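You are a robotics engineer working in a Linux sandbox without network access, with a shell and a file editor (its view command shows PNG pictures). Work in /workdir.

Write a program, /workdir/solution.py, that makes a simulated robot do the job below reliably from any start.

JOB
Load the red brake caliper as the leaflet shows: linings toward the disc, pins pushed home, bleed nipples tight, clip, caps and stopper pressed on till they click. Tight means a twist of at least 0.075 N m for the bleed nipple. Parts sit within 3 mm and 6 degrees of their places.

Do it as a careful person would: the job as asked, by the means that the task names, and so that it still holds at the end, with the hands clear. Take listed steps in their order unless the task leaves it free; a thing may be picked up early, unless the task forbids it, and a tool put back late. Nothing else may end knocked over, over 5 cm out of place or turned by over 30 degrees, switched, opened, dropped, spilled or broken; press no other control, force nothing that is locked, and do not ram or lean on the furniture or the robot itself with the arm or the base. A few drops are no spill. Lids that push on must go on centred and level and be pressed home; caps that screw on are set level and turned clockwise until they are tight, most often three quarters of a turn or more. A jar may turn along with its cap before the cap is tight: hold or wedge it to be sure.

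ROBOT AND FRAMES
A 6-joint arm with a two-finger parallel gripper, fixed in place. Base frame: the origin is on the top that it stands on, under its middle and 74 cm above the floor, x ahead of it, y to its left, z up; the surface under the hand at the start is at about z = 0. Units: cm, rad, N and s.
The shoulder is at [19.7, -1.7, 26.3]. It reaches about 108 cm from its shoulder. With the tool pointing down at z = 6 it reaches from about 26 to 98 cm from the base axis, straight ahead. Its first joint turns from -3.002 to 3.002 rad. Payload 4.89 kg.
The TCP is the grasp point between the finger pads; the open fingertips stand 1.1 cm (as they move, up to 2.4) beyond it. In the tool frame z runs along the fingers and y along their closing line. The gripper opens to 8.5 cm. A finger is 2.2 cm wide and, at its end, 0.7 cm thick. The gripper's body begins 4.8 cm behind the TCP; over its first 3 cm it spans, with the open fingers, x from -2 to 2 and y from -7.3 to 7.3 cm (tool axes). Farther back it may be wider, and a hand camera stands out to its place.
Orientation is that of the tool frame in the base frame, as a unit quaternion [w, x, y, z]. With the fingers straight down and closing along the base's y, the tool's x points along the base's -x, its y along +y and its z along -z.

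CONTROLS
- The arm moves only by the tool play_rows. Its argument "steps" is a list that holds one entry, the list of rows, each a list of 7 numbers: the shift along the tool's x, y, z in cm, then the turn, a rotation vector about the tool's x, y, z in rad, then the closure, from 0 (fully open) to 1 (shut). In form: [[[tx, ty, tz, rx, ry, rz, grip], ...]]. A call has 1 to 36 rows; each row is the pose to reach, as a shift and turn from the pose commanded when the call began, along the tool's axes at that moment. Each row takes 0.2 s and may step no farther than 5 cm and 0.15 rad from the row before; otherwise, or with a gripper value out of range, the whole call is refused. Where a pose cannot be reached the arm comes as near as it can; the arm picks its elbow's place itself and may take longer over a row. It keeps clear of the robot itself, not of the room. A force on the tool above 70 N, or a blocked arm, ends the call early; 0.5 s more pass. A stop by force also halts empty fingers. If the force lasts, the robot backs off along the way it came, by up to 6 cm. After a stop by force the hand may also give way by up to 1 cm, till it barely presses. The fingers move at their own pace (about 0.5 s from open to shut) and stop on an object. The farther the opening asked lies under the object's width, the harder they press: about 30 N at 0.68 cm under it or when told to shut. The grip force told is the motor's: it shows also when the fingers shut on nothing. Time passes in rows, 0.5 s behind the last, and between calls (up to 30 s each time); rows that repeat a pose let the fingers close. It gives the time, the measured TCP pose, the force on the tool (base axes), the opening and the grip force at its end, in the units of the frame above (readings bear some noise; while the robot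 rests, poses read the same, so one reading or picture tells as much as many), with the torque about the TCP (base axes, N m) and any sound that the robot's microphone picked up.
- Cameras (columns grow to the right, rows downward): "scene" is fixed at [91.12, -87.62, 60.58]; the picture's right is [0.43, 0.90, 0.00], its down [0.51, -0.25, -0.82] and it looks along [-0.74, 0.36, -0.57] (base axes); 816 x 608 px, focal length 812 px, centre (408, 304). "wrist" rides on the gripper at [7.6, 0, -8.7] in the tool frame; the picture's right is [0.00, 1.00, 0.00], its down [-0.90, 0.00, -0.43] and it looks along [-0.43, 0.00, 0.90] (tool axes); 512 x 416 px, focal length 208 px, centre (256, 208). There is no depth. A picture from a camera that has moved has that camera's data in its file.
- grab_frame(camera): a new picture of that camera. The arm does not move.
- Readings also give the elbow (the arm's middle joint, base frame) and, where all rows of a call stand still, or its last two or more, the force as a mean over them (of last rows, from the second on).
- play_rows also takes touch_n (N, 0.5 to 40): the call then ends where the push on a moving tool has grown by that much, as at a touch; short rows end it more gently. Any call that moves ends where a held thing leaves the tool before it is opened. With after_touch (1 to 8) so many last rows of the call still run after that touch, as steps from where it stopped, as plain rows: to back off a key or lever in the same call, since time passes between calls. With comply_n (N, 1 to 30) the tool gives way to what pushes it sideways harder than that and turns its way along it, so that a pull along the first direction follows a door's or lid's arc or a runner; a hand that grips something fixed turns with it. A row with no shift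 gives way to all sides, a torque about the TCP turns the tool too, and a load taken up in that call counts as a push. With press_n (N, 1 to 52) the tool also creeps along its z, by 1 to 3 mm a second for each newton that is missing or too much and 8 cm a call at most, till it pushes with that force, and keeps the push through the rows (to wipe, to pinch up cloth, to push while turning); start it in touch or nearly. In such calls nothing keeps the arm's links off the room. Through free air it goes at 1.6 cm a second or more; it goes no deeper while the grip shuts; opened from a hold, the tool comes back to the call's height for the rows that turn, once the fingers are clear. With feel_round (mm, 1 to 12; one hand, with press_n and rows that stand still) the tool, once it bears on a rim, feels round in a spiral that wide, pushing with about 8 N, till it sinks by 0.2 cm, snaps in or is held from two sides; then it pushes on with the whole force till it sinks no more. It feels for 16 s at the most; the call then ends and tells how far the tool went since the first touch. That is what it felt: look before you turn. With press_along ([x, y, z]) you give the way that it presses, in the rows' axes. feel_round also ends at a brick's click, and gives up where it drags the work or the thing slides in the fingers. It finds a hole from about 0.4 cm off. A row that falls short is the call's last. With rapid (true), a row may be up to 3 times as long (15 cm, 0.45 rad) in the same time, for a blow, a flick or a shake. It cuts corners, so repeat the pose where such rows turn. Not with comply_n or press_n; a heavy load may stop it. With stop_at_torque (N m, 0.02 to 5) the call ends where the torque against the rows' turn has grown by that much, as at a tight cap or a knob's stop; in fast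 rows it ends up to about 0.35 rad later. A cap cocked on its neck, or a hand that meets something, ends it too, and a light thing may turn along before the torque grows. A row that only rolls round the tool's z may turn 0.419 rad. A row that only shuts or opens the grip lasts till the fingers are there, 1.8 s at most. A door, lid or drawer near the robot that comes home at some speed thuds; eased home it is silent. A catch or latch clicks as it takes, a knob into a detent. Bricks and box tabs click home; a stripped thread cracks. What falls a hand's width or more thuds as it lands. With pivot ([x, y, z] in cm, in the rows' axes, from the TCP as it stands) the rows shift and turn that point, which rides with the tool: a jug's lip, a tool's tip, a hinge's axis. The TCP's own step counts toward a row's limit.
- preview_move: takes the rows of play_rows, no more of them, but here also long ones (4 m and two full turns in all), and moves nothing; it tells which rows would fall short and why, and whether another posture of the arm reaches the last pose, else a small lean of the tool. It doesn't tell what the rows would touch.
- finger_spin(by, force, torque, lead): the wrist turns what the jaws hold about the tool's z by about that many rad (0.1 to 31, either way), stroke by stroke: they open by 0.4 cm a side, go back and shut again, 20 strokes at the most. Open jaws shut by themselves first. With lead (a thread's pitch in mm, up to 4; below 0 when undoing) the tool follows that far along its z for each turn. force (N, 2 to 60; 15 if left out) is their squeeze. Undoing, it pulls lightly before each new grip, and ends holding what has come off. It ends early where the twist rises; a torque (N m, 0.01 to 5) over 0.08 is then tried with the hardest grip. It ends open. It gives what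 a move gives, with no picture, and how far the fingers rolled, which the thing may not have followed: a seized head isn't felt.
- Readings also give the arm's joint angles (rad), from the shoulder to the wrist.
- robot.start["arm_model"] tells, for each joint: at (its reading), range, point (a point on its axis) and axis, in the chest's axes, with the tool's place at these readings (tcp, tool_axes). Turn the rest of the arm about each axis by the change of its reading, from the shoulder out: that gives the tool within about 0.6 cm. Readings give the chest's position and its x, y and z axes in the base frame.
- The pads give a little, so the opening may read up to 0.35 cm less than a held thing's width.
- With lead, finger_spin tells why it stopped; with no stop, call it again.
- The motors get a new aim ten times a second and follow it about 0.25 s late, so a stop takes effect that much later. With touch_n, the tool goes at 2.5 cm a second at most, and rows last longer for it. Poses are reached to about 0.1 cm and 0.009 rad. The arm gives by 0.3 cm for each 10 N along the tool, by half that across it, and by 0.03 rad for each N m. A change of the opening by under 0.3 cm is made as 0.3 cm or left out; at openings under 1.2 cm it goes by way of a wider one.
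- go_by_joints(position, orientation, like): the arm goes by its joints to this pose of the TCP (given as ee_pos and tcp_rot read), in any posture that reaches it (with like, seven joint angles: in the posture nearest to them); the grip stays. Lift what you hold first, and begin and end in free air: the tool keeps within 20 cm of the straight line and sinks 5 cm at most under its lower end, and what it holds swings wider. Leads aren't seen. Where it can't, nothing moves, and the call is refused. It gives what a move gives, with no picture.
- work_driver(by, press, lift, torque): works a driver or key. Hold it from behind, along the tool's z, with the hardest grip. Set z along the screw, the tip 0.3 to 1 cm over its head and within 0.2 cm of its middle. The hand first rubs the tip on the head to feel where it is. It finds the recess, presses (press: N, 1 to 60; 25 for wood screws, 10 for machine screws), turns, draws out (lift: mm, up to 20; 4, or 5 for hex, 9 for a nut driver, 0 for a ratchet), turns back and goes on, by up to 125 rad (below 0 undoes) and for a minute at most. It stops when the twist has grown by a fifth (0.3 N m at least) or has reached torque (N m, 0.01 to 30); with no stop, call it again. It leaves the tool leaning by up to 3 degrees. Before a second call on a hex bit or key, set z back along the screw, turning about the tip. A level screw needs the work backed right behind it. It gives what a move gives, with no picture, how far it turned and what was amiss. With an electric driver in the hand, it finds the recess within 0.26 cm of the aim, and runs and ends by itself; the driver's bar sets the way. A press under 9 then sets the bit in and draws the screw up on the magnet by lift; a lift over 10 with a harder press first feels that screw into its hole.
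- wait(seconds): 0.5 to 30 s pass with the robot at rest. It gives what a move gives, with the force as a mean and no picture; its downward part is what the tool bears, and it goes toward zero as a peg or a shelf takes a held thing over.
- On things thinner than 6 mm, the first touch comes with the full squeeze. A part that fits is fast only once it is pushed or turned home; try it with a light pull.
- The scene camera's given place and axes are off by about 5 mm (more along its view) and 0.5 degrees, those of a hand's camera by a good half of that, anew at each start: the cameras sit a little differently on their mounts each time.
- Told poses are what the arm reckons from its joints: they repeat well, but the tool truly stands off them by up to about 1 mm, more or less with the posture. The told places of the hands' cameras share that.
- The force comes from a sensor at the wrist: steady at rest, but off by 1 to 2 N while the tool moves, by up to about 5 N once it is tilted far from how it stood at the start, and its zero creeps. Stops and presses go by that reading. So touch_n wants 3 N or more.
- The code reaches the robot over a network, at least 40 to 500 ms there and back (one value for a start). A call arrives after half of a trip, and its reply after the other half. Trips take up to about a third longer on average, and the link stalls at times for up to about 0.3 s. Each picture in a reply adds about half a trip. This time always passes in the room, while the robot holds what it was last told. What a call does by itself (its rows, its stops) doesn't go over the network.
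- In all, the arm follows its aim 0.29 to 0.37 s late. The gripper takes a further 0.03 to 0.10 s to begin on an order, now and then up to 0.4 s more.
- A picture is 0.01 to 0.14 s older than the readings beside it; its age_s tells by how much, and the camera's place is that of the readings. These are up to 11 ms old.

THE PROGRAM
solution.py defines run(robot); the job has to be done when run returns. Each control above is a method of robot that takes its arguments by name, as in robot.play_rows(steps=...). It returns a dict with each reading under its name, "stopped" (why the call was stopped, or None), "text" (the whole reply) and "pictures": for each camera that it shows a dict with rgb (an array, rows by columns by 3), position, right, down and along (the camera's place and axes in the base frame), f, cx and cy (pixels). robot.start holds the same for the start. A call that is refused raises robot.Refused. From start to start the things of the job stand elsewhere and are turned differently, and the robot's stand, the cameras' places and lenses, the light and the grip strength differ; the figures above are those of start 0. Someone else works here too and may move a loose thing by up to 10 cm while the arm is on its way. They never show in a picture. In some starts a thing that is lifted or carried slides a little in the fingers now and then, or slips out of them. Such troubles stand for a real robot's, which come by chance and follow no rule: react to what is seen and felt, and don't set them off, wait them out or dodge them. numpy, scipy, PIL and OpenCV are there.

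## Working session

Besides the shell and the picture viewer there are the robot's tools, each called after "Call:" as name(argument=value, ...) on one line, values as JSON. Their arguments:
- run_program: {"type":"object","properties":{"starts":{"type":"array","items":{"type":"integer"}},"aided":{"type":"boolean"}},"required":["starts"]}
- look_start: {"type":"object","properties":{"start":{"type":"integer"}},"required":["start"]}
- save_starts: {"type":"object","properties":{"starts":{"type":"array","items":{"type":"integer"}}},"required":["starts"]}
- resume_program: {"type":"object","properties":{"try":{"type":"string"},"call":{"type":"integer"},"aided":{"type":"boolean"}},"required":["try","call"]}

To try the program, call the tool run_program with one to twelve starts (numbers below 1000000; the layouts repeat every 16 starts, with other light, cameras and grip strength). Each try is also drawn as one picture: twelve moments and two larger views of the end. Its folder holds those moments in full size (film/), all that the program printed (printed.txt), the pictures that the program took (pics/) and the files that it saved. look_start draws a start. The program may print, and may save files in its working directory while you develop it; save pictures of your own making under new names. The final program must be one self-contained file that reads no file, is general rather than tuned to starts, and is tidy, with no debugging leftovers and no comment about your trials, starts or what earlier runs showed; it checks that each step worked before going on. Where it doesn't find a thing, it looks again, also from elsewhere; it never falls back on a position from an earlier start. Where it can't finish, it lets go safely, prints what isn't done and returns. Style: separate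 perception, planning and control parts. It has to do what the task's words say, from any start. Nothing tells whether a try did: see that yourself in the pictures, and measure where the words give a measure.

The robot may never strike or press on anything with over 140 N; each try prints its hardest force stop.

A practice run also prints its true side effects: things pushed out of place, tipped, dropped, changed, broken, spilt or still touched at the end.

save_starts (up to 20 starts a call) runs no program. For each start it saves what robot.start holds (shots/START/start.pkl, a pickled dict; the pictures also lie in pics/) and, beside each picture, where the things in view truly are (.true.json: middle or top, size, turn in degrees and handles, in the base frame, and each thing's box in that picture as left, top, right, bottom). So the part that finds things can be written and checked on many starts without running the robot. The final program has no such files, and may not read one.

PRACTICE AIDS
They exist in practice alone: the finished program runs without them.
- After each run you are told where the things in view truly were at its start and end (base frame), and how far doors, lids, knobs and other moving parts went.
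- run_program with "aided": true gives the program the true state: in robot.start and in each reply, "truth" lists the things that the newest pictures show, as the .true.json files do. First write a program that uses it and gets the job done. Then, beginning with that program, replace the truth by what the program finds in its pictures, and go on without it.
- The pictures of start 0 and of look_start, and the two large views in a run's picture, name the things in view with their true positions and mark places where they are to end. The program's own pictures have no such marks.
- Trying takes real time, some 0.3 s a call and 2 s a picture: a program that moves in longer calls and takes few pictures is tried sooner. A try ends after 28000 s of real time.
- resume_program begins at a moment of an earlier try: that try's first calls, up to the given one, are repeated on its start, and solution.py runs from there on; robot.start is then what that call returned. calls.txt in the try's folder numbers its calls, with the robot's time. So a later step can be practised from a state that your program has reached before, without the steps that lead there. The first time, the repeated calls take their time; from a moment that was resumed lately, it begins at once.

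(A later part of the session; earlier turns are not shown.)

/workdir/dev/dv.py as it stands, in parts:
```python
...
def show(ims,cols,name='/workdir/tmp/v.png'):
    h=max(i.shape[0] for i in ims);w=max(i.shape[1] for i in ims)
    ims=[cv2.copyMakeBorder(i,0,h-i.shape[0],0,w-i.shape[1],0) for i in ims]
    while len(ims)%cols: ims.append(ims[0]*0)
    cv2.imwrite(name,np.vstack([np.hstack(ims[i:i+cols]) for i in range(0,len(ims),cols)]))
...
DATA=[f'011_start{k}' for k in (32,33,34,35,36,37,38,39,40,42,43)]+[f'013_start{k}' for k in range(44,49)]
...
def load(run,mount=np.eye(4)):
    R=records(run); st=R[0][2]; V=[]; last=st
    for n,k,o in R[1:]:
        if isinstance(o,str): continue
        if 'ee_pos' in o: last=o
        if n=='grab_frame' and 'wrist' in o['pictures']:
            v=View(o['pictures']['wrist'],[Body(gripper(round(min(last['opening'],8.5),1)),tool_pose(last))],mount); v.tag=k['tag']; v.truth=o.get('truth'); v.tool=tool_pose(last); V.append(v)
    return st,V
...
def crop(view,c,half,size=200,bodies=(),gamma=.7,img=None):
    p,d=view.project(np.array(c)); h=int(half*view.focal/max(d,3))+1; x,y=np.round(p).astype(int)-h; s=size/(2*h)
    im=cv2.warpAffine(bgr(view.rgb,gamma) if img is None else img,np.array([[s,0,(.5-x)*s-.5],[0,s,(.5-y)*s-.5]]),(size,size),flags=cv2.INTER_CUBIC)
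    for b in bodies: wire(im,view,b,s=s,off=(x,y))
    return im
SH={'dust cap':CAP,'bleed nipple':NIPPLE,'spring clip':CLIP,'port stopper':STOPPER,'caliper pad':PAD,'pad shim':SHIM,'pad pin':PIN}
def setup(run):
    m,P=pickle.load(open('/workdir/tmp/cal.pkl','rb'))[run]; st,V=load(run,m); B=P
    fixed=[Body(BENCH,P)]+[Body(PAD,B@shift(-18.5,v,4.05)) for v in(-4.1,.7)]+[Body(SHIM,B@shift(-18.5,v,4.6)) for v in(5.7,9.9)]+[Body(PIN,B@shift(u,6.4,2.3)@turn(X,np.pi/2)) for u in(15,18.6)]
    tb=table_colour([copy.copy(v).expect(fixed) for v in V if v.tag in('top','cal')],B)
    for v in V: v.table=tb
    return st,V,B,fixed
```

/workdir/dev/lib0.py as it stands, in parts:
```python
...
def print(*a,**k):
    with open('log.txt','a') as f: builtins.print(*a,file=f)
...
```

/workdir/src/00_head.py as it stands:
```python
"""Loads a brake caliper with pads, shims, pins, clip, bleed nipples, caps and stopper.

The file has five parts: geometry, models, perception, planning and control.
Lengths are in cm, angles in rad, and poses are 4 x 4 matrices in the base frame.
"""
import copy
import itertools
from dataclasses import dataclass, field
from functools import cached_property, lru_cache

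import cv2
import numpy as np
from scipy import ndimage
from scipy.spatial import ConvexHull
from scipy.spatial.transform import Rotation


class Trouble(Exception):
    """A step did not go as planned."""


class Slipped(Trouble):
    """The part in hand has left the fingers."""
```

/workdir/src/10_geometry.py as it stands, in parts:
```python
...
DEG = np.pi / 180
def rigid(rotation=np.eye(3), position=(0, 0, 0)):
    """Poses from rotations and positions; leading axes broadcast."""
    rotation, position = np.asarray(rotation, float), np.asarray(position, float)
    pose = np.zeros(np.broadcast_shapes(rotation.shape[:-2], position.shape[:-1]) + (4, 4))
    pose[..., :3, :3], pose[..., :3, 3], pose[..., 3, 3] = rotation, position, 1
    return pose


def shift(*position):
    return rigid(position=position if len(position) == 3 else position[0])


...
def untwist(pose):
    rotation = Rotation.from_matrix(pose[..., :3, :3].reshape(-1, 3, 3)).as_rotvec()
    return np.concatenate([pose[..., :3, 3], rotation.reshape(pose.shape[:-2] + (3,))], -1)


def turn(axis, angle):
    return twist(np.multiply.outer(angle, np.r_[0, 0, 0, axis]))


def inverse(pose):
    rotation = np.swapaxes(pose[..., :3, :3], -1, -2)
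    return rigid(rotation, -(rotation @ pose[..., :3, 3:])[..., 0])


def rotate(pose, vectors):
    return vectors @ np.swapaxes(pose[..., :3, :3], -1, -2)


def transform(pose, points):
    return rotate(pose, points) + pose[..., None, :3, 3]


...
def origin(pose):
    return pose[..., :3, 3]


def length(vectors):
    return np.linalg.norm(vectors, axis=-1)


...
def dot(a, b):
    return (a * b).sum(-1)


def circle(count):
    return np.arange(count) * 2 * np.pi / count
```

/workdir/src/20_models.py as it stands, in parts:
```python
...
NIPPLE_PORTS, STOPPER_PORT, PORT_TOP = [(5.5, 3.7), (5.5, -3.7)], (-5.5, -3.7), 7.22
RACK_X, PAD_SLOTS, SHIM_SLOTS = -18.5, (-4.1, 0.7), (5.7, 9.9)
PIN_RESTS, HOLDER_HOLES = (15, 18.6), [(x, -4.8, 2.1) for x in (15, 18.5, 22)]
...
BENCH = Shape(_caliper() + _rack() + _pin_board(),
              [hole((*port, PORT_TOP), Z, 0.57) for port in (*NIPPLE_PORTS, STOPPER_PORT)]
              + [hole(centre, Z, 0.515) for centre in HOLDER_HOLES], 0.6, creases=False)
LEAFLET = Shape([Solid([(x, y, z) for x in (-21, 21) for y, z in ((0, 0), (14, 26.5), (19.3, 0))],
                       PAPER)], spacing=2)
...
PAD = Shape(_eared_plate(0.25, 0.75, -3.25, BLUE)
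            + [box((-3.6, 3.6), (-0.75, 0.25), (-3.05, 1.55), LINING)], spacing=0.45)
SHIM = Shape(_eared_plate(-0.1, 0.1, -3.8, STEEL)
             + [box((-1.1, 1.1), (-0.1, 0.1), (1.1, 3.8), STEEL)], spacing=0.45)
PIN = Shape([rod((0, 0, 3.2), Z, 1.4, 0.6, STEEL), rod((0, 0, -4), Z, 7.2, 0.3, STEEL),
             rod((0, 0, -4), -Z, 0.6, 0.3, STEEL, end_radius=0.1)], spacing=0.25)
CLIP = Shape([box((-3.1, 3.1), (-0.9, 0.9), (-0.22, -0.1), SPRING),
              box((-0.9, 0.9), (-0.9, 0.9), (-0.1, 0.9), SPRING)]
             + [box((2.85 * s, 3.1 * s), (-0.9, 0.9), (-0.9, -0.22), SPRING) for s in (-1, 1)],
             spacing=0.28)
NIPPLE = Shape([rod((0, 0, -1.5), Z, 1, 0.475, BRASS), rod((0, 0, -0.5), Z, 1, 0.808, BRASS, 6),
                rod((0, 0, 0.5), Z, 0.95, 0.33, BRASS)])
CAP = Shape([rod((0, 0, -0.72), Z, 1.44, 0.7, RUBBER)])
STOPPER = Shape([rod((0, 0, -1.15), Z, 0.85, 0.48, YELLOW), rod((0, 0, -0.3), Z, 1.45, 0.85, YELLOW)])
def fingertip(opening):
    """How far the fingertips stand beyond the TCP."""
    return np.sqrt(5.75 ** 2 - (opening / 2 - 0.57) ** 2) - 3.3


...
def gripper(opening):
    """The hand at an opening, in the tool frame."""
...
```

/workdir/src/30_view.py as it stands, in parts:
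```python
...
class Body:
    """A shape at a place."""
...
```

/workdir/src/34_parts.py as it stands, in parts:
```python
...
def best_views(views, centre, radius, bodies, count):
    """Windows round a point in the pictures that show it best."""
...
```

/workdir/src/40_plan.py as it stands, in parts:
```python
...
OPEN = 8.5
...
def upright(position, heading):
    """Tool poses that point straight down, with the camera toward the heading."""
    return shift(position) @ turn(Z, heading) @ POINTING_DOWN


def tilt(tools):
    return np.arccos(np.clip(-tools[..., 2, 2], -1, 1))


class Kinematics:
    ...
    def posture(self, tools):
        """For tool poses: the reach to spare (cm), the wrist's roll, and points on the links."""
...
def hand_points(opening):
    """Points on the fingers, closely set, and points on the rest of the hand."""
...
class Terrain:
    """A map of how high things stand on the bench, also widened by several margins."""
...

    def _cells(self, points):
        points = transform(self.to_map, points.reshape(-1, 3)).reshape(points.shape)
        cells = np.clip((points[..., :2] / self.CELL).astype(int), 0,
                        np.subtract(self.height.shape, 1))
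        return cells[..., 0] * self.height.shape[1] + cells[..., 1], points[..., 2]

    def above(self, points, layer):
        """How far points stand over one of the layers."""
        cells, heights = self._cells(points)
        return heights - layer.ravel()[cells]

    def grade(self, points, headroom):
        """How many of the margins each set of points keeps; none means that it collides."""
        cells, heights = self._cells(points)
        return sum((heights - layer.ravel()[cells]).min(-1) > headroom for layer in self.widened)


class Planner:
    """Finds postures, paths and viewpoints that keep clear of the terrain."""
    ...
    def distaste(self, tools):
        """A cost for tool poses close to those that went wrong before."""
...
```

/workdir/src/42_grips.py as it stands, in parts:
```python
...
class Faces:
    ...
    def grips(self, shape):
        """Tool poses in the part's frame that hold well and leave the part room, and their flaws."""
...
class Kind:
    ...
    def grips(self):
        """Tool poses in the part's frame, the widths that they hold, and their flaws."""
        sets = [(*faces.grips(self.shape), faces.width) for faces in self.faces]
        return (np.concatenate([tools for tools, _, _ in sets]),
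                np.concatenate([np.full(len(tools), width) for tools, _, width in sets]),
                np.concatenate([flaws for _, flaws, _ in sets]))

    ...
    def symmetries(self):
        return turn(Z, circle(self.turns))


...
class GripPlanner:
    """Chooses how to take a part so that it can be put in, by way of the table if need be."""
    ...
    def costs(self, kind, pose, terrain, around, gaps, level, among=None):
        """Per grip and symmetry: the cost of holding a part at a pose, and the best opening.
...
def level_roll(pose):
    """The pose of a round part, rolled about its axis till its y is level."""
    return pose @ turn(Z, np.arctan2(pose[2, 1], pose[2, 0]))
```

```bash
cd /workdir/dev && cat > t_none.py <<'E'
from dv import *
res=pickle.load(open('/workdir/tmp/loc.pkl','rb')); LF=pickle.load(open('/workdir/tmp/leaf.pkl','rb')); C=pickle.load(open('/workdir/tmp/cal.pkl','rb'))
for run in DATA: print(run[-2:],untwist(inverse(C[run][1])@LF[run])[[0,1,5]],end='; ')
print()
ims=[]
for run,kn,idx in(('011_start32',4,0),('011_start38',4,0),('013_start45',3,0),('011_start33',5,0),('011_start36',4,1)):
    st,V,B,fixed=setup(run); gp=GripPlanner(Planner(st)); k=KINDS[kn]
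    parts=[Body(SH[t.split('|')[0]],pose) for (r,t),(pose,*_) in res.items() if r==run]
    p=[q for q in parts if q.shape is k.shape][idx]
    others=[Body(BENCH,B),Body(LEAFLET,LF[run])]+[q for q in parts if q is not p and q.shape not in(CLIP,)]
    pose=level_roll(p.pose) if k.turns>2 else p.pose
    c,_=gp.costs(k,pose,Terrain(B,others),Terrain(B,others+[p]),(.7,1.4),1)
    tools=pose@k.symmetries@k.grips[0][:,None]; ok=c<np.inf
    print(run,origin(p.pose),origin(inverse(B)@p.pose),(inverse(B)@p.pose)[:3,2],ok.sum(),np.sort(c[ok])[:5],np.unique((tilt(tools[ok])/DEG).round(-1)), 'spare',gp.arm.posture(tools[tilt(tools)<1.08])[0].max())
    W=best_views(V,origin(p.pose),5,fixed,2)
    ims+=[crop(w,origin(p.pose),5,250,[p]) for w in W]
show(ims,5)
E
python3 t_none.py; ls ../runs/010_start3 ; grep -n "cap\|stopper" e4.py e5.py | head -20
```

```text
32 [10.092 20.719 -0.03 ]; 33 [-1.252 20.089 -0.1  ]; 34 [-3.698 19.561 -0.067]; 35 [-5.677 20.175 -0.044]; 36 [ 4.608 20.684  0.02 ]; 37 [-0.324 21.491  0.019]; 38 [13.25  20.283  0.033]; 39 [-9.008 21.087 -0.015]; 40 [11.724 21.225  0.059]; 42 [-3.901 20.022 -0.091]; 43 [-6.529 16.201 -0.139]; 44 [-1.601 19.997  0.014]; 45 [-10.997  17.732  -0.106]; 46 [-7.533 16.36   0.104]; 47 [-0.158 19.693 -0.053]; 48 [10.115 20.687 -0.033]; 
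011_start32 [ 14.562 -43.796   0.778] [25.728 -5.076  0.758] [ 0.805 -0.593  0.006] 0 [] [] spare 13.383673199637776
011_start38 [ 36.17  -68.628   0.766] [-12.194   2.072   0.767] [ 0.482  0.876 -0.005] 0 [] [] spare 17.503629664052816
013_start45 [33.749 34.095  0.984] [27.816  8.004  0.969] [ 0.009 -0.01  -1.   ] 248 [0.301 0.301 0.301 0.301 0.301] [ 0. 10. 20. 30. 40. 50.] spare 13.145151224727094
011_start33 [19.382 78.629  0.885] [-11.514  -6.41    0.861] [ 0.045  0.057 -0.997] 564 [0.31  0.31  0.324 0.324 0.324] [ 0. 10. 20. 30. 50. 60.] spare 17.32448526536902
011_start36 [18.525 41.404  0.758] [25.648 -7.303  0.765] [-0.027 -1.     0.007] 6 [7.325 7.325 8.375 8.375 8.682] [20. 30. 40. 60.] spare 16.637588593102823
calls.txt
film
film.png
log.txt
pics
printed.txt
shots.pkl
solution.py
e4.py:31:        R=b.D(-90); p=np.array([*c,.4+2.36]); over(p,R,2.6); fine(a,p+2*Z,R); a.move(p,step=1); a.grip(0); rep(a,b,'cap grip')
e4.py:32:        R=b.D(0); p=b.P(*boss,9.4+2.76); over(p,R,None); fine(a,p+.6*Z,R); a.shot('cap'); a.move(p-1.3*Z,step=.25,touch_n=4); rep(a,b,'touch'); truth(a,b,['cap','nipple'],near=3)
e4.py:34:        a.move(a.cp+1.*Z); rep(a,b,'up'); a.move(a.cp+.2*Z); rep(a,b,'pull'); a.move(a.cp-.2*Z); a.grip(2.4); a.move(a.cp+4*Z); truth(a,b,['cap','nipple'],near=3)
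e4.py:35:    lay([22.6,26.4,.85],rad(6),(-5.5,-3.7),-90,-1.6,'stopper')
e4.py:38:    a.move(a.cp+5*Z); truth(a,b,['stopper']); a.grip(8.5); a.view(b.P(0,0,7),17,b.yaw+rad(-90),-.3,'done',via=14)
e5.py:9:    R=down(rad(186)); p=np.array([22.0,26.35,2.6]); over(p,R,3); a.move(p,step=2); a.grip(0); rep(a,b,'grip'); over([13,66,0],down(rad(180+180)),None); a.move([13,66,2.62],step=2); a.grip(3); a.move(a.cp+6*Z);  truth(a,b,['stopper'])
e5.py:13:    over(p2,R2,None,16); fine(a,p2+.6*Z,R2); a.shot('above'); truth(a,b,['stopper'],near=4); rep(a,b,'above')
e5.py:14:    a.move(p2-1.1*Z,step=.25,touch_n=4); rep(a,b,'touch'); truth(a,b,['stopper'],near=4)
e5.py:15:    a.grip(2.8); a.move(a.cp-3*R2[:,2]); truth(a,b,['stopper'],near=6)
e5.py:18:    a.move(a.cp+5*Z); truth(a,b,['stopper']); a.grip(8.5)
```

View /workdir/tmp/v.png

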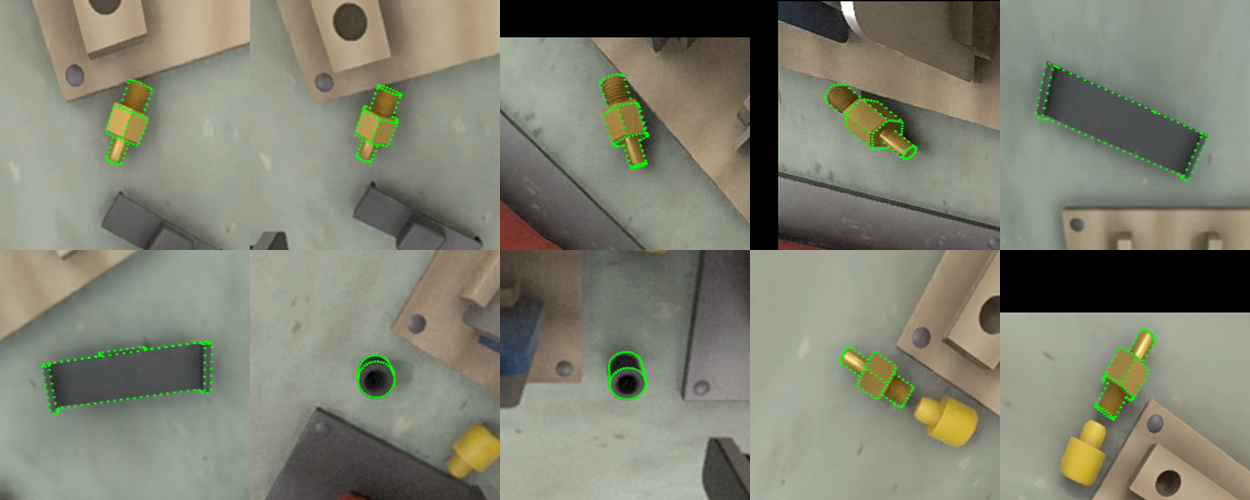

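```bash
cd /workdir && cat > src/41_kinds.py <<'E'
@dataclass(frozen=True)
class Faces:
    """Two opposite faces by which a part can be taken.

    They lie in a frame whose y is the closing line; `bearing` holds their extent along its x
    and z, and the fingers are aimed at the anchors.
    """
    frame: np.ndarray
    width: float
    bearing: tuple
    anchors: tuple = ((0, 0),)
    angles: int = 24
    flaw: float = 0

    def grips(self, shape):
        """Tool poses in the part's frame that hold well and leave it room, and their flaws."""
        (x0, x1), (z0, z1) = self.bearing
        face = np.mgrid[x0:x1 + 0.01:0.1, :1, z0:z1 + 0.01:0.1].reshape(3, -1).T
        tip = fingertip(self.width)
        aims = [shift(x, 0, z) for x, z in self.anchors]
        offsets = [shift(side, 0, depth - tip) for side in (-0.7, -0.35, 0, 0.35, 0.7)
                   for depth in (0.05, 0.25, 0.45, 0.75, 1.1, 1.6)]
        tools = (np.array(aims)[:, None, None] @ turn(Y, circle(self.angles))[:, None]
                 @ np.array(offsets)).reshape(-1, 4, 4)
        x, _, z = np.moveaxis(transform(inverse(tools), face), -1, 0)
        inset = np.minimum(1.1 - np.abs(x), np.minimum(tip - z, 3.5 - tip + z))
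        covered = np.clip(inset / 0.4, 0, 1)
        count = covered.sum(1) + 1e-6
        middle = covered @ face / count[:, None]
        span = np.sqrt(12 * (covered @ dot(face, face) / count - dot(middle, middle)).clip(0))
        flaws = (self.flaw + 3 * (1 - np.minimum(span / min(1.5, np.hypot(x1 - x0, z1 - z0)), 1))
                 + 3 * (1 - covered.max(1)) + 0.5 * (1 - count / count.max())
                 + 0.3 * np.abs(transform(inverse(tools), middle[:, None])[:, 0, 0]))
        good = (span > 0.35) & (inset.max(1) > 0.12)
        tools, flaws = self.frame @ tools[good], flaws[good]
        skin = transform(inverse(tools), shape.skin[::len(shape.skin) // 250 + 1, :3])
        hand = gripper(self.width + 0.3).solids
        free = ~np.any([solid.holds(skin, 0.1).any(1) for solid in hand], 0)
        return tools[free], flaws[free]


@dataclass(eq=False)
class Kind:
    """A kind of part: how it can be held and laid down, and how it goes into the caliper.

    A gap is a distance before the seat, along the way in.
    """
    name: str
    shape: Shape
    faces: list
    turns: int                  # how many turns about its z leave it the same
    rests: list                 # the ways in which it lies still on the table
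    seats: list                 # its places in the bench frame
    entry: float                # the gap at which it first meets the caliper
    releases: tuple             # the gaps at which the fingers may let go
    crown: float                # where on its z it can be pushed home
    push: float                 # the force that it may need for that
    clicks: bool = False
    stores: tuple = ()          # where the bench has racks for it
    lead_in: tuple = (0, 0)     # till which gap it keeps how much farther from the disc
    way: np.ndarray = field(default_factory=lambda: -Z)

    @cached_property
    def grips(self):
        """Tool poses in the part's frame, the widths that they hold, and their flaws."""
        sets = [(*faces.grips(self.shape), faces.width) for faces in self.faces]
        tools = np.concatenate([tools for tools, _, _ in sets])
        tip_foreshortened = (self.shape is PIN) & (tools[:, 2, 0] < 0)
        return (tools, np.concatenate([np.full(len(tools), width) for tools, _, width in sets]),
                np.concatenate([flaws for _, flaws, _ in sets]) + 2 * tip_foreshortened)

    @cached_property
    def symmetries(self):
        return turn(Z, circle(self.turns))


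def _kinds():
    same, about, sideways = np.eye(4), turn(Z, np.pi), turn(Z, np.pi / 2)
    face_up, face_down, lying = turn(X, np.pi / 2), turn(X, -np.pi / 2), turn(Y, np.pi / 2)

    def waist(width, low, high, aim=0, flaw=0):
        return Faces(shift(0, 0, (low + high) / 2), width,
                     ((0, 0), ((low - high) / 2, (high - low) / 2)), ((0, aim),), flaw=flaw)

    def ends(width, radius):
        return [Faces(frame, width, ((-radius, radius),) * 2, angles=1, flaw=2)
                for frame in (face_up, face_down)]

    plate = ((0, 1), (0, -2.6), (-3, -0.7), (3, -0.7))
    pad = Kind(
        "pad", PAD,
        [Faces(frame, 1.5, ((-3.5, 3.5), (-3, 1.5)), plate) for frame in (same, about)]
        + [Faces(shift(0, 0.5, 0) @ frame, 7.8, ((-0.2, 0.2), (-3.2, 1.7)), ((0, 0.9), (0, -0.7)),
                 flaw=2) for frame in (sideways, sideways @ about)],
        turns=1, rests=[face_up, face_down],
        seats=[shift(0, -1.38, 5.25) @ about, shift(0, 1.38, 5.25)], entry=4.2,
        releases=(0.4, 0.7, 1.1, 1.6, 2.2), crown=1.75, push=8, lead_in=(2.6, 0.1),
        stores=[shift(RACK_X, y, 4.05) for y in PAD_SLOTS])
    shim = Kind(
        "shim", SHIM,
        [Faces(same, 0.2, ((-1.1, 1.1), (1.3, 3.8)), ((0, 3),)),
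         Faces(same, 0.2, ((-3.9, 3.9), (-3.8, 1.2)), plate[1:], flaw=1)],
        turns=2, rests=[face_up], seats=[shift(0, y, 5.8) for y in (-2.27, 2.27)], entry=6.5,
        releases=(0.1, 0.5, 1, 1.6, 2.2), crown=3.8, push=8, lead_in=(4.5, 0.14),
        stores=[shift(RACK_X, y, 4.6) for y in SHIM_SLOTS])
    pin = Kind(
        "pin", PIN, [waist(1.2, 3.2, 4.6), waist(0.6, -1, 2.5, flaw=3)], turns=24, rests=[lying],
        seats=[shift(x, -0.4, 7.7) @ face_up for x in (-2.4, 2.4)], entry=7.8,
        releases=(0.4, 1), crown=4.6, push=14, way=Y,
        stores=[shift(x, 6.4, 2.3) @ face_up for x in PIN_RESTS])
    clip = Kind(
        "clip", CLIP,
        [Faces(shift(0, 0, 0.4) @ sideways, 1.8, ((-0.8, 0.8), (-0.5, 0.5))),
         Faces(shift(0, 0, 0.3), 1.8, ((-0.8, 0.8), (-0.5, 0.6)), flaw=1),
         Faces(shift(0, 0, -0.5) @ sideways, 6.2, ((-0.9, 0.9), (-0.4, 0.4)), flaw=3)],
        turns=2, rests=[same, face_up], seats=[shift(0, 0, 8.3)], entry=0.7, releases=(0, 0.3),
        crown=0.9, push=36, clicks=True)
    nipple = Kind(
        "bleed nipple", NIPPLE,
        [waist(1.6, -0.5, 0.5), waist(0.66, 0.5, 1.4, 0.45, 3), waist(0.95, -1.5, -0.5, -0.45, 3),
         *ends(2.95, 0.3)],
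        turns=24, rests=[lying], seats=[shift(*port, 7.8) for port in NIPPLE_PORTS], entry=0.92,
        releases=(0.35, 0.5, 0.62), crown=1.45, push=0)
    cap = Kind(
        "cap", CAP, [waist(1.4, -0.7, 0.7), *ends(1.45, 0.5)], turns=24, rests=[same, lying],
        seats=[shift(*port, 9.1) for port in NIPPLE_PORTS], entry=0.9, releases=(0, 0.3),
        crown=0.72, push=24, clicks=True)
    stopper = Kind(
        "stopper", STOPPER,
        [waist(1.7, -0.3, 1.1), waist(0.96, -1.1, -0.3, -0.55, 3), *ends(2.3, 0.4)], turns=24,
        rests=[lying], seats=[shift(*STOPPER_PORT, 7.5)], entry=0.87, releases=(0.15, 0.3, 0.5),
        crown=1.15, push=36, clicks=True)
    return pad, shim, pin, clip, nipple, cap, stopper


KINDS = _kinds()


E
cat > src/42_grips.py <<'E'
@dataclass
class Grasp:
    """How to take a part."""
    tool: np.ndarray
    held: np.ndarray            # the part's pose in the tool frame
    width: float
    opening: float


@dataclass
class Place:
    """Where to let go of a part."""
    pose: np.ndarray
    toll: float                 # the cost of what is left to do from there
    gap: float | None = None    # None where the part is only laid down for a better grip


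class GripPlanner:
    """Chooses how to take a part so that it can be put in, by way of the table if need be."""
    NARROWNESS = np.array([np.inf, 6, 3, 1.2, 0.3, 0, 0])

    def __init__(self, planner, terrain, kind, seat):
        self.planner, self.terrain, self.kind, self.seat = planner, terrain, kind, seat
        self.way = rotate(terrain.bench, kind.way)
        self.places = [Place(shift(-gap * self.way) @ seat, 3 * (gap - kind.releases[0]), gap)
                       for gap in kind.releases]

    def crowding(self, terrain, tools, opening):
        """A cost for how close the hand comes to anything."""
        close, wide = hand_points(round(opening, 2))
        fingers = terrain.grade(transform(tools, close), 0.07)
        cost, free = self.NARROWNESS[fingers], fingers > 0
        body = terrain.grade(transform(tools[free], wide), 0.35)
        cost[free] += self.NARROWNESS[np.maximum(body - 1, np.minimum(body, 1))]
        return cost

    def strain(self, tools, level=1):
        """A cost for slanted poses, and for those at the end of the arm's reach."""
        cost = 0.6 * (tilt(tools) / (45 * DEG)) ** 2 + level * (tools[..., 2, 1] / 0.26) ** 2
        spare, _, links = self.planner.arm.posture(tools)
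        spare = np.minimum(spare, self.planner.arm.posture(shift(0, 0, 7) @ tools)[0])
        clear = self.terrain.above(links, self.terrain.arm_layer).min(-1) > 0
        cost += np.clip(2 - spare, 0, 2) + self.planner.distaste(tools)
        return np.where(clear & (spare > 0), cost, np.inf)

    def costs(self, grips, widths, pose, around=None):
        """Per grip and symmetry: the cost of holding the part at a pose, and the best opening.

        To take the part, the open fingers have to keep clear of the terrain `around` it.
        """
        terrain, level, plays = self.terrain, *((1, (0.7, 1.4)) if around else (4, (0.5,)))
        tools = pose @ self.kind.symmetries @ grips[:, None]
        costs, openings = np.full(tools.shape[:2], np.inf), np.zeros(tools.shape[:2])
        fair = (tilt(tools) < 66 * DEG) & (np.abs(tools[..., 2, 1]) < 0.6 / level)
        for width in np.unique(widths):
            tips = list(itertools.product((-1.1, 1.1), (-width / 2, width / 2), [fingertip(width)]))
            chosen = fair & (widths == width)[:, None]
            chosen[chosen] = terrain.grade(transform(tools[chosen], np.array(tips)), 0.07) > 0
            costs[chosen] = self.strain(tools[chosen], level)
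            chosen &= costs < np.inf
            choices = np.clip(width + np.array(plays), 1.3, OPEN)
            opened = np.array([self.crowding(around or terrain, tools[chosen], choice)
                               for choice in choices])
            costs[chosen] += np.maximum(self.crowding(terrain, tools[chosen], width), opened.min(0))
            openings[chosen] = choices[opened.argmin(0)]
        return costs, openings

    def free_spot(self):
        """A bare place on the table in front of the caliper."""
        spots = transform(self.terrain.bench, np.mgrid[-14:18, -20:-11, :1].reshape(3, -1).T)
        room = self.terrain.above(spots, -self.terrain.room(0))
        return spots[np.argmax(np.minimum(room, 7) - 0.03 * length(spots - origin(self.seat)))]

    def add_stages(self, ahead):
        """Adds places on the table. Tells for each grip what then lies ahead of it at the least."""
        (grips, widths, flaws), kind, spot = self.kind.grips, self.kind, self.free_spot()
        stages = [shift(spot - Z * rotate(rest, kind.shape.corners)[:, 2].min())
                  @ turn(Z, heading) @ rest for rest in kind.rests
                  for heading in circle(1 if kind.turns > 2 and rest[2, 2] > 0.9 else 8)]
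        falls = np.array([0, 0.5])
        holds = np.array([[self.costs(grips, widths, shift(0, 0, fall) @ stage)[0].min(1)
                           for fall in falls] for stage in stages])
        for _ in range(3):
            tolls = 4 + (holds[:, 0] + flaws + ahead).min(1)[:, None] + 3 * falls
            ahead = np.minimum(ahead, (holds + tolls[..., None]).min((0, 1)))
        self.places += [Place(shift(0, 0, fall) @ stage, toll)
                        for stage, row in zip(stages, tolls) for fall, toll in zip(falls, row)]
        return ahead

    def grasp(self, pose, around):
        """The best way to take the part from a pose, or None."""
        grips, widths, flaws = self.kind.grips
        if self.kind.turns > 2:
            pose = pose @ turn(Z, np.arctan2(pose[2, 1], pose[2, 0]))
        costs, openings = self.costs(grips, widths, pose, around)
        first = costs.min(1) + flaws
        if first.min() == np.inf:
            return None
        ahead = np.min([self.costs(grips, widths, place.pose)[0].min(1) + place.toll
                        for place in self.places], 0)
        if (first + ahead).min() > first.min() + (ahead + flaws).min() + 4:
            ahead = self.add_stages(ahead)
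        best = np.argmin(first + ahead)
        if first[best] + ahead[best] == np.inf:
            return None
        turned = costs[best].argmin()
        return Grasp(pose @ self.kind.symmetries[turned] @ grips[best], inverse(grips[best]),
                     widths[best], openings[best, turned])

    def place(self, grasp):
        """The best place for a part as it now sits in the hand, or None."""
        costs = np.array([self.costs(inverse(grasp.held)[None], np.array([grasp.width]),
                                     place.pose)[0][0] + place.toll for place in self.places])
        best, turned = np.unravel_index(costs.argmin(), costs.shape)
        if costs.min() == np.inf:
            return None
        return replace(self.places[best],
                       pose=self.places[best].pose @ self.kind.symmetries[turned])

    def easiest(self, tools, opening):
        """The least crowded and least strained of some tool poses."""
        costs = (self.strain(tools) + np.minimum(self.crowding(self.terrain, tools, opening), 50)
                 + 0.15 * self.planner.arm.posture(tools)[1] ** 2)
        if costs.min() == np.inf:
            raise Trouble(f"cannot reach the {self.kind.name}")
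        return tools[costs.argmin()]

    def over(self, point, opening):
        """A pose from straight above, with the fingertips at a point."""
        tools = self.terrain.bench[:3, :3] @ upright((0, 0, 0), circle(24))[:, :3, :3]
        return self.easiest(rigid(tools, point) @ shift(0, 0, -fingertip(opening)), opening)

    def poke(self):
        """The pose in which the shut fingers touch the part when it is home."""
        crown = origin(self.seat @ shift(0, 0, self.kind.crown))
        if self.way[2] < -0.5:
            return self.over(crown, 0)
        heading = np.arctan2(self.way[1], self.way[0])
        return self.easiest(upright(crown - 1.1 * self.way + (fingertip(0) - 0.7) * Z,
                                    heading + circle(2)), 0)


E
python3 - <<'E'
import re
p='/workdir/src/00_head.py'; s=open(p).read(); s=s.replace('import dataclass, field','import dataclass, field, replace'); open(p,'w').write(s)
p='/workdir/src/40_plan.py'; s=open(p).read()
s=s.replace('''    def _cells(self, points):''','''    def room(self, level):
        """A layer that tells how far it is to anything higher than a level."""
        return ndimage.distance_transform_edt(self.height <= level) * self.CELL

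    def _cells(self, points):''')
open(p,'w').write(s)
E
cd dev; cat > t_plan.py <<'E'
from dv import *
res=pickle.load(open('/workdir/tmp/loc.pkl','rb')); LF=pickle.load(open('/workdir/tmp/leaf.pkl','rb')); C=pickle.load(open('/workdir/tmp/cal.pkl','rb'))
for run in [r for r in DATA if len(sys.argv)<2 or r[-2:] in sys.argv]:
    st=pickle.load(open(f'/workdir/runs/{run}/rec.pkl','rb'))[2]; B=C[run][1]; pl=Planner(st)
    parts=[Body(k.shape,B@s) for k in KINDS for s in k.stores]
    for (r,t),(pose,*_) in res.items():
        if r==run:
            if t.startswith('dust') and pose[2,2]<-.5 and run[-2:]!='33': pose=pose@turn(X,np.pi)
            parts.append(Body(SH[t.split('|')[0]],pose))
    o=[]; t0=time.time()
    for k in KINDS:
        for p,seat in zip([p for p in parts if p.shape is k.shape],k.seats):
            others=[Body(BENCH,B),Body(LEAFLET,LF[run])]+[q for q in parts if q is not p]; s=k.name[-3:]
            for it in range(5):
                gp=GripPlanner(pl,Terrain(B,others),k,B@seat); G=gp.grasp(p.pose,Terrain(B,others+[p]))
                if G is None: s+=' NONE'; break
                P=gp.place(G); p.pose=P.pose
                s+=' [%.0f>%.0f w%.1f %s]'%(tilt(G.tool)/DEG,tilt(P.pose@inverse(G.held))/DEG,G.width,'z%.1f'%transform(P.pose,k.shape.corners)[:,2].min() if P.gap is None else 'r%.1f'%P.gap)
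                if P.gap is not None: break
                p.pose=shift(0,0,-transform(P.pose,k.shape.corners)[:,2].min())@P.pose
            gp.poke(); p.pose=B@seat; o.append(s)
    print(run[-2:],'%.0fs'%(time.time()-t0),*(o if len(sys.argv)>1 else o[6:]))
E
timeout 550 python3 t_plan.py 32 33 36 38 45
```

```text
32 26s pad [0>0 w1.5 r0.4] pad [0>0 w1.5 r0.4] him [0>0 w0.2 r0.1] him [0>0 w0.2 r0.1] pin [0>0 w1.2 r0.4] pin [0>0 w1.2 r0.4] lip [17>15 w1.8 r0.0] ple [0>0 w0.7 z0.0] [60>30 w1.6 r0.6] ple [44>45 w1.6 r0.6] cap [3>0 w1.4 r0.0] cap [0>0 w1.4 r0.0] per [33>60 w1.7 r0.5]
33 27s pad [0>0 w1.5 r0.4] pad [0>0 w1.5 r0.4] him [0>0 w0.2 r0.1] him [0>0 w0.2 r0.1] pin [0>0 w1.2 r0.4] pin [0>0 w1.2 r0.4] lip [1>0 w1.8 r0.0] ple [28>60 w1.6 r0.5] ple [30>45 w1.6 r0.5] cap [61>30 w1.4 z0.5] [45>45 w1.4 r0.0] cap [6>0 w1.4 r0.0] per [5>0 w1.7 z0.0] [30>60 w1.7 r0.5]
36 24s pad [0>0 w1.5 r0.4] pad [0>0 w1.5 r0.4] him [0>0 w0.2 r0.1] him [0>0 w0.2 r0.1] pin [0>0 w1.2 r0.4] pin [0>0 w1.2 r0.4] lip [1>0 w1.8 r0.0] ple [42>45 w1.6 r0.6] ple [60>30 w0.7 r0.3] cap [7>0 w1.4 z0.0] [60>30 w1.4 r0.0] cap [2>0 w1.4 r0.0] per [2>0 w2.3 z0.0] [30>60 w1.7 r0.5]
38 24s pad [0>0 w1.5 r0.4] pad [0>0 w1.5 r0.4] him [0>0 w0.2 r0.1] him [0>0 w0.2 r0.1] pin [0>0 w1.2 r0.4] pin [0>0 w1.2 r0.4] lip [2>0 w1.8 r0.0] ple [15>15 w0.7 z0.0] [60>30 w1.6 r0.6] ple [15>15 w1.6 z0.0] [60>30 w1.6 r0.6] cap [45>45 w1.4 r0.0] cap [1>0 w1.4 r0.0] per [32>60 w1.7 r0.5]
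45 28s pad [0>0 w1.5 r0.4] pad [0>0 w1.5 r0.4] him [0>0 w0.2 r0.1] him [0>0 w0.2 r0.1] pin [0>0 w1.2 r0.4] pin [0>0 w1.2 r0.4] lip [46>45 w6.2 z0.0] [45>45 w6.2 r0.3] ple [30>0 w3.0 z0.1] [60>30 w1.6 r0.6] ple [0>0 w1.6 z0.0] [60>30 w1.6 r0.6] cap [2>0 w1.4 r0.0] cap [5>0 w1.4 r0.0] per [11>15 w1.7 z0.0] [30>60 w1.7 r0.1]
```

```bash
cd /workdir && mv src/41_kinds.py src/22_kinds.py; sed -n 1,39p dev/e4.py | cut -c1-260; cut -c1-200 runs/009_start3/log.txt | head -70
```

```text
def run(robot):
    a=Arm(robot); b=Bench([25.8,57.01,0],-np.pi/2); Z=np.array([0,0,1.])
    def over(p,R,w,h=15):
        a.move([*a.cp[:2],max(h,a.cp[2])]); a.go([*p[:2],h],R,w if w is None else grip_for(w))
    def txt(): print('   ',[l for l in a.o['text'].split('\n') if not l.startswith(('clock','ee_pos','tcp_rot','joint','elbow','chest','ft_force','opening','gripper'))])
    # clip
    R=down(rad(136+90)); p=np.array([37.9,32,1.3+.15+2.35]); over(p,R,3); fine(a,p+2*Z,R); a.move(p,step=1); a.grip(0); rep(a,b,'clip grip'); a.move(p+3*Z)
    a.move([15,40,p[2]+3]); a.move([15,40,3],step=1,touch_n=4); a.grip(3); a.move([15,40,8]); truth(a,b,['clip'])
    t=[t for t in robot.grab_frame(camera='wrist')['truth'] if t['name']=='spring clip'][0]; 
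    R=down(rad(t['yaw'])); p=np.array([*t['centre'][:2],.9+2.35]); over(p,R,3,8); fine(a,p+2*Z,R); a.move(p,step=1); a.grip(0); rep(a,b,'clip grip')
    R=b.D(0); p=b.P(0,0,3.25+7.32); over(p,R,None); fine(a,p+1.5*Z,R); a.shot('clip'); 
    a.move(p-.3*Z,step=.3,touch_n=4); rep(a,b,'touch'); truth(a,b,['clip'])
    for k in range(6): a.move(a.cp-.2*Z); rep(a,b,'press'); 
    txt(); truth(a,b,['clip','pin']); a.move(a.cp+1.2*Z); rep(a,b,'up'); a.move(a.cp+.3*Z); rep(a,b,'pull'); a.move(a.cp-.3*Z); a.grip(2.4); a.move(a.cp+5*Z); truth(a,b,['clip','pin'])
    def lay(c,h,boss,cam,ds,name):
        d=np.array([np.cos(h),np.sin(h),0]); R=down(h,rad(45)); p=np.array([*c[:2],0])+d*ds+Z*2.55
        over(p,R,2.8); fine(a,p+2*Z,R); a.move(p,step=1,touch_n=5); rep(a,b,'at'); a.grip(0); rep(a,b,'grip'); a.shot(name); a.move(p+3*Z)
        rel=R.T@(np.array(c)-p); R2=b.D(cam,-45); p2=b.P(*boss,7.25+(1.5 if name=='nipple' else 1.2))-R2@rel
        over(p2,R2,None,16); fine(a,p2+.6*Z,R2); a.shot(name+' above'); truth(a,b,[name],near=4); rep(a,b,'above')
        a.move(p2-1.1*Z,step=.25,touch_n=4); rep(a,b,'touch'); truth(a,b,[name],near=4); a.shot(name+' in')
        a.grip(2.6); a.move(a.cp-3*R2[:,2]); truth(a,b,[name],near=6)
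    for c,h,boss,cam in(([11.4,50.5,.7],rad(89),(5.5,-3.7),-45),([37.3,53.9,.7],rad(-4),(5.5,3.7),0)):
        if h<0:
            R=down(rad(-4+180)); p=np.array([37.3,53.9,2.5]); over(p,R,2.8); a.move(p,step=2); a.grip(0); over([13,40,0],down(rad(180+89)),None); a.move([13,40,2.5],step=2); a.grip(2.8); c=[13,40,.7]; h=rad(89)
        lay(c,h,boss,cam,-1.29,'nipple')
        R=b.D(0); p=b.P(*boss,7.7+2.36); over(p,R,2.6); fine(a,p+2*Z,R); a.move(p,step=1,touch_n=4); rep(a,b,'at')
        for k in range(4):
            a.take(robot.finger_spin(by=3.2,force=15,torque=.1,lead=1.)); rep(a,b,'spin'); txt(); truth(a,b,['nipple'],near=4)
        a.cp,a.cR=a.p.copy(),a.R.copy(); a.g=grip_for(2.6); a.move(a.cp+5*Z)
    for c,boss in(([39.6,59.5],(5.5,-3.7)),([41.3,50.8],(5.5,3.7))):
        R=b.D(-90); p=np.array([*c,.4+2.36]); over(p,R,2.6); fine(a,p+2*Z,R); a.move(p,step=1); a.grip(0); rep(a,b,'cap grip')
        R=b.D(0); p=b.P(*boss,9.4+2.76); over(p,R,None); fine(a,p+.6*Z,R); a.shot('cap'); a.move(p-1.3*Z,step=.25,touch_n=4); rep(a,b,'touch'); truth(a,b,['cap','nipple'],near=3)
        for k in range(5): a.move(a.cp-.2*Z); rep(a,b,'press')
        a.move(a.cp+1.*Z); rep(a,b,'up'); a.move(a.cp+.2*Z); rep(a,b,'pull'); a.move(a.cp-.2*Z); a.grip(2.4); a.move(a.cp+4*Z); truth(a,b,['cap','nipple'],near=3)
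    lay([22.6,26.4,.85],rad(6),(-5.5,-3.7),-90,-1.6,'stopper')
    R=b.D(-90); p=b.P(-5.5,-3.7,9.6+2.4); over(p,R,0); a.move(p); a.move(p-1.5*Z,step=.25,touch_n=4); rep(a,b,'touch')
    for k in range(5): a.move(a.cp-.2*Z); rep(a,b,'press')
    a.move(a.cp+5*Z); truth(a,b,['stopper']); a.grip(8.5); a.view(b.P(0,0,7),17,b.yaw+rad(-90),-.3,'done',via=14)
    a.save()
clip grip  p=[24.95 12.07  3.8 ] c=[25.01 12.1   3.8 ] F=[0.2 0.1 0.8] w=1.89 g=28.3  
      spring clip [ 17.01 -10.9    0.9 ] y136.0 t0;
clip grip  p=[ 17.06 -10.87   3.24] c=[ 17.01 -10.9    3.25] F=[0.1 0.3 0.3] w=1.8 g=28.8  
touch      p=[-0.01  0.   10.76] c=[-0.01  0.   10.76] F=[0.2 0.3 0.8] w=1.8 g=29.2 stopped in row 7: the force on the tool changed by 
      spring clip [ 0.01 -0.    8.4 ] y-90.0 t0;
press      p=[-0.02  0.   10.75] c=[-0.01  0.   10.56] F=[ 0.9 -0.   4.8] w=1.8 g=28.8  
press      p=[-0.05  0.02 10.74] c=[-0.01  0.   10.36] F=[ 2.2 -0.6  9.3] w=1.8 g=29.0  
press      p=[-0.06  0.03 10.73] c=[-0.01  0.   10.16] F=[ 3.3 -1.6 14.6] w=1.8 g=28.8  
press      p=[-0.08  0.05 10.73] c=[-0.01  0.    9.96] F=[ 5.3 -2.1 19.3] w=1.8 g=29.2  
press      p=[-0.05  0.02 10.62] c=[-0.01  0.    9.76] F=[ 7.6 -1.9 22.6] w=1.8 g=28.9  {'heard': 'snap'}
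press      p=[-0.05  0.02 10.62] c=[-0.01  0.    9.56] F=[ 7.7 -3.8 27.3] w=1.8 g=28.4  
    ['ft_torque: [-0.18, 0.08, 0.03]']
      pad pin [ 2.41 -0.4   7.6 ] y-90.0 t90; pad pin [-2.39 -0.4   7.6 ] y-90.0 t90; spring clip [ 0.01 -0.    8.3 ] y-90.0 t0;
up         p=[-0.05  0.02 10.62] c=[-0.01  0.   10.76] F=[-0.4  0.4 -1.3] w=1.8 g=28.4  
pull       p=[-0.05  0.02 10.62] c=[-0.01  0.   11.06] F=[-2.1  1.4 -9.8] w=1.8 g=28.5  
      pad pin [ 2.41 -0.4   7.6 ] y-90.0 t90; pad pin [-2.39 -0.4   7.6 ] y-90.0 t90; spring clip [ 0.01 -0.    8.3 ] y-90.0 t0;
at         p=[  7.83 -14.43   2.59] c=[  7.8  -14.42   2.55] F=[ 1.  -1.5 -3.2] w=2.79 g=0.0  
grip       p=[  7.83 -14.43   2.59] c=[  7.8  -14.42   2.55] F=[ 1.3 -1.4 -2.9] w=1.59 g=28.8  
      bleed nipple [ 5.41 -3.7   9.4 ] y135.0 t1;
above      p=[ 6.77 -5.02 10.69] c=[ 6.81 -5.01 10.64] F=[ 0.3 -2.8 -1.7] w=1.59 g=28.3  
touch      p=[ 6.84 -5.02  9.41] c=[ 6.84 -5.02  9.41] F=[ 0.7 -3.5 -0.9] w=1.59 g=28.9 stopped in row 7: the force on the tool changed by 
      bleed nipple [ 5.51 -3.7   8.1 ] y135.0 t0;
      bleed nipple [ 5.51 -3.7   8.1 ] y135.0 t0;
at         p=[ 5.52 -3.69 10.06] c=[ 5.5  -3.7  10.06] F=[0.3 0.4 0.7] w=2.55 g=0.0  
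spin       p=[ 5.5  -3.7   9.98] c=[ 5.5  -3.7  10.06] F=[ 0.4 -0.7 -0.1] w=2.4 g=0.1  {'fingers rolled': 3.194, 'strokes': 3}
    ['mean force: [-0.11, -0.14, 0.13]', 'ft_torque: [0.05, -0.1, 0.0]', 'fingers rolled: 3.194', 'strokes: 3']
      bleed nipple [ 5.51 -3.7   8.1 ] y-31.0 t0;
spin       p=[ 5.51 -3.7   9.93] c=[ 5.5  -3.7  10.06] F=[0.4 0.2 0.4] w=2.19 g=0.1  {'fingers rolled': 3.194, 'strokes': 3}
    ['mean force: [0.16, -0.4, 0.39]', 'ft_torque: [0.05, 0.02, 0.0]', 'fingers rolled: 3.194', 'strokes: 3']
      bleed nipple [ 5.51 -3.7   8.  ] y146.0 t0;
spin       p=[ 5.53 -3.69  9.83] c=[ 5.5  -3.7  10.06] F=[ 0.7 -0.3  0. ] w=2.19 g=0.0  {'fingers rolled': 3.194, 'strokes': 3}
    ['mean force: [-0.32, -0.41, 0.04]', 'ft_torque: [0.09, -0.05, 0.0]', 'fingers rolled: 3.194', 'strokes: 3']
      bleed nipple [ 5.51 -3.7   8.  ] y-37.0 t0;
spin       p=[ 5.57 -3.69  9.78] c=[ 5.5  -3.7  10.06] F=[ 0.8  0.4 -0.1] w=2.19 g=0.1  {'fingers rolled': 3.194, 'strokes': 3}
    ['mean force: [-0.03, -0.41, 0.07]', 'ft_torque: [0.1, 0.05, 0.0]', 'fingers rolled: 3.194', 'strokes: 3']
      bleed nipple [ 5.51 -3.7   7.9 ] y141.0 t0;
UNREACHABLE [12.977 38.71  15.   ] [0.012 0.707 0.707] [ 0.012  0.707 -0.707]
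at         p=[ 17.84 -12.82   7.88] c=[ 18.3  -12.82   2.55] F=[ 1.  -2.5 -1.9] w=2.76 g=0.0  {'out of reach, approached as far as the arm can': "row 1 (row 1: the arm would meet the robot's body; sho
grip       p=[ 17.84 -12.82   7.88] c=[ 18.3  -12.82   2.55] F=[ 1.4 -2.6 -1.7] w=0.0 g=23.5  
     
above      p=[ 7.4   3.68 10.64] c=[ 7.35  3.7  10.64] F=[ 1.2 -1.9 -3.2] w=0.0 g=23.2  
touch      p=[7.42 3.67 9.55] c=[7.42 3.67 9.55] F=[ 4.5 -2.2 -0.6] w=0.0 g=23.0 stopped in row 7: the force on the tool changed by 
     
     
at         p=[ 5.44  3.72 10.14] c=[ 5.5   3.7  10.06] F=[0.3 0.1 0.2] w=2.61 g=0.0  
spin       p=[ 5.44  3.72 10.14] c=[ 5.5   3.7  10.06] F=[0.5 0.1 0.7] w=0.0 g=23.3 the jaws are shut, and hold nothing {'fingers rolled': 0.0, 'strokes': 0}
    ['mean force: [0.12, -0.38, 0.48]', 'ft_torque: [0.05, -0.01, 0.01]', 'fingers rolled: 0.0', 'strokes: 0', 'stopped: the jaws are shut, and hold nothing']
     
spin       p=[ 5.44  3.72 10.14] c=[ 5.5   3.7  10.06] F=[0.4 0.4 0.5] w=0.0 g=23.5 the jaws are shut, and hold nothing {'fingers rolled': 0.0, 'strokes': 0}
    ['mean force: [0.09, -0.39, 0.51]', 'ft_torque: [0.04, 0.05, 0.01]', 'fingers rolled: 0.0', 'strokes: 0', 'stopped: the jaws are shut, and hold nothing']
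     
spin       p=[ 5.44  3.72 10.14] c=[ 5.5   3.7  10.06] F=[ 0.5 -0.   0.6] w=0.0 g=23.3 the jaws are shut, and hold nothing {'fingers rolled': 0.0, 'strokes': 0}
    ['mean force: [0.08, -0.43, 0.54]', 'ft_torque: [0.05, 0.0, 0.01]', 'fingers rolled: 0.0', 'strokes: 0', 'stopped: the jaws are shut, and hold nothing']
     
spin       p=[ 5.44  3.72 10.14] c=[ 5.5   3.7  10.06] F=[ 0.2 -0.3  0.6] w=0.0 g=23.8 the jaws are shut, and hold nothing {'fingers rolled': 0.0, 'strokes': 0}
    ['mean force: [0.09, -0.42, 0.53]', 'ft_torque: [0.02, -0.05, 0.01]', 'fingers rolled: 0.0', 'strokes: 0', 'stopped: the jaws are shut, and hold nothing']
     
cap grip   p=[-2.51 13.82  2.83] c=[-2.49 13.8   2.76] F=[ 0.2 -0.   1.5] w=0.99 g=29.1  
touch      p=[ 5.52 -3.76 11.96] c=[ 5.52 -3.76 11.96] F=[ 0.2  0.3 -0.3] w=1.35 g=29.1 stopped in row 5: the force on the tool changed by 
      bleed nipple [ 5.51 -3.7   7.9 ] y141.0 t0; dust cap [ 5.51 -3.7   9.9 ] y-54.0 t0;
press      p=[ 5.54 -3.72 11.72] c=[ 5.52 -3.76 11.76] F=[ 0.4 -0.3  0. ] w=1.35 g=28.7  
press      p=[ 5.54 -3.72 11.61] c=[ 5.52 -3.76 11.56] F=[-0.2 -0.3  0.5] w=1.35 g=28.3  
press      p=[ 5.52 -3.72 11.41] c=[ 5.52 -3.76 11.36] F=[ 0.3 -0.2  0.7] w=1.35 g=28.7  
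press      p=[ 5.53 -3.72 11.28] c=[ 5.52 -3.76 11.16] F=[ 0.2 -0.2  2.7] w=1.35 g=28.7  
press      p=[ 5.52 -3.71 11.26] c=[ 5.52 -3.76 10.96] F=[ 1.7 -1.   7.9] w=1.35 g=28.5  
up         p=[ 5.55 -3.74 12.  ] c=[ 5.52 -3.76 11.96] F=[ 0.2  0.4 -0.3] w=1.35 g=28.5  
pull       p=[ 5.56 -3.7  12.17] c=[ 5.52 -3.76 12.16] F=[ 0.3  0.3 -0.1] w=1.35 g=28.6  
      bleed nipple [ 5.51 -3.7   7.9 ] y141.0 t0; dust cap [ 5.51 -3.7   9.3 ] y-57.0 t0;
cap grip   p=[ 6.1  15.5   2.83] c=[ 6.21 15.5   2.76] F=[0.2 0.2 0.5] w=0.99 g=28.4  
touch      p=[ 5.48  3.76 11.16] c=[ 5.48  3.76 11.16] F=[ 0.4 -0.   1.7] w=1.35 g=29.1 stopped in row 8: the force on the tool changed by 
```

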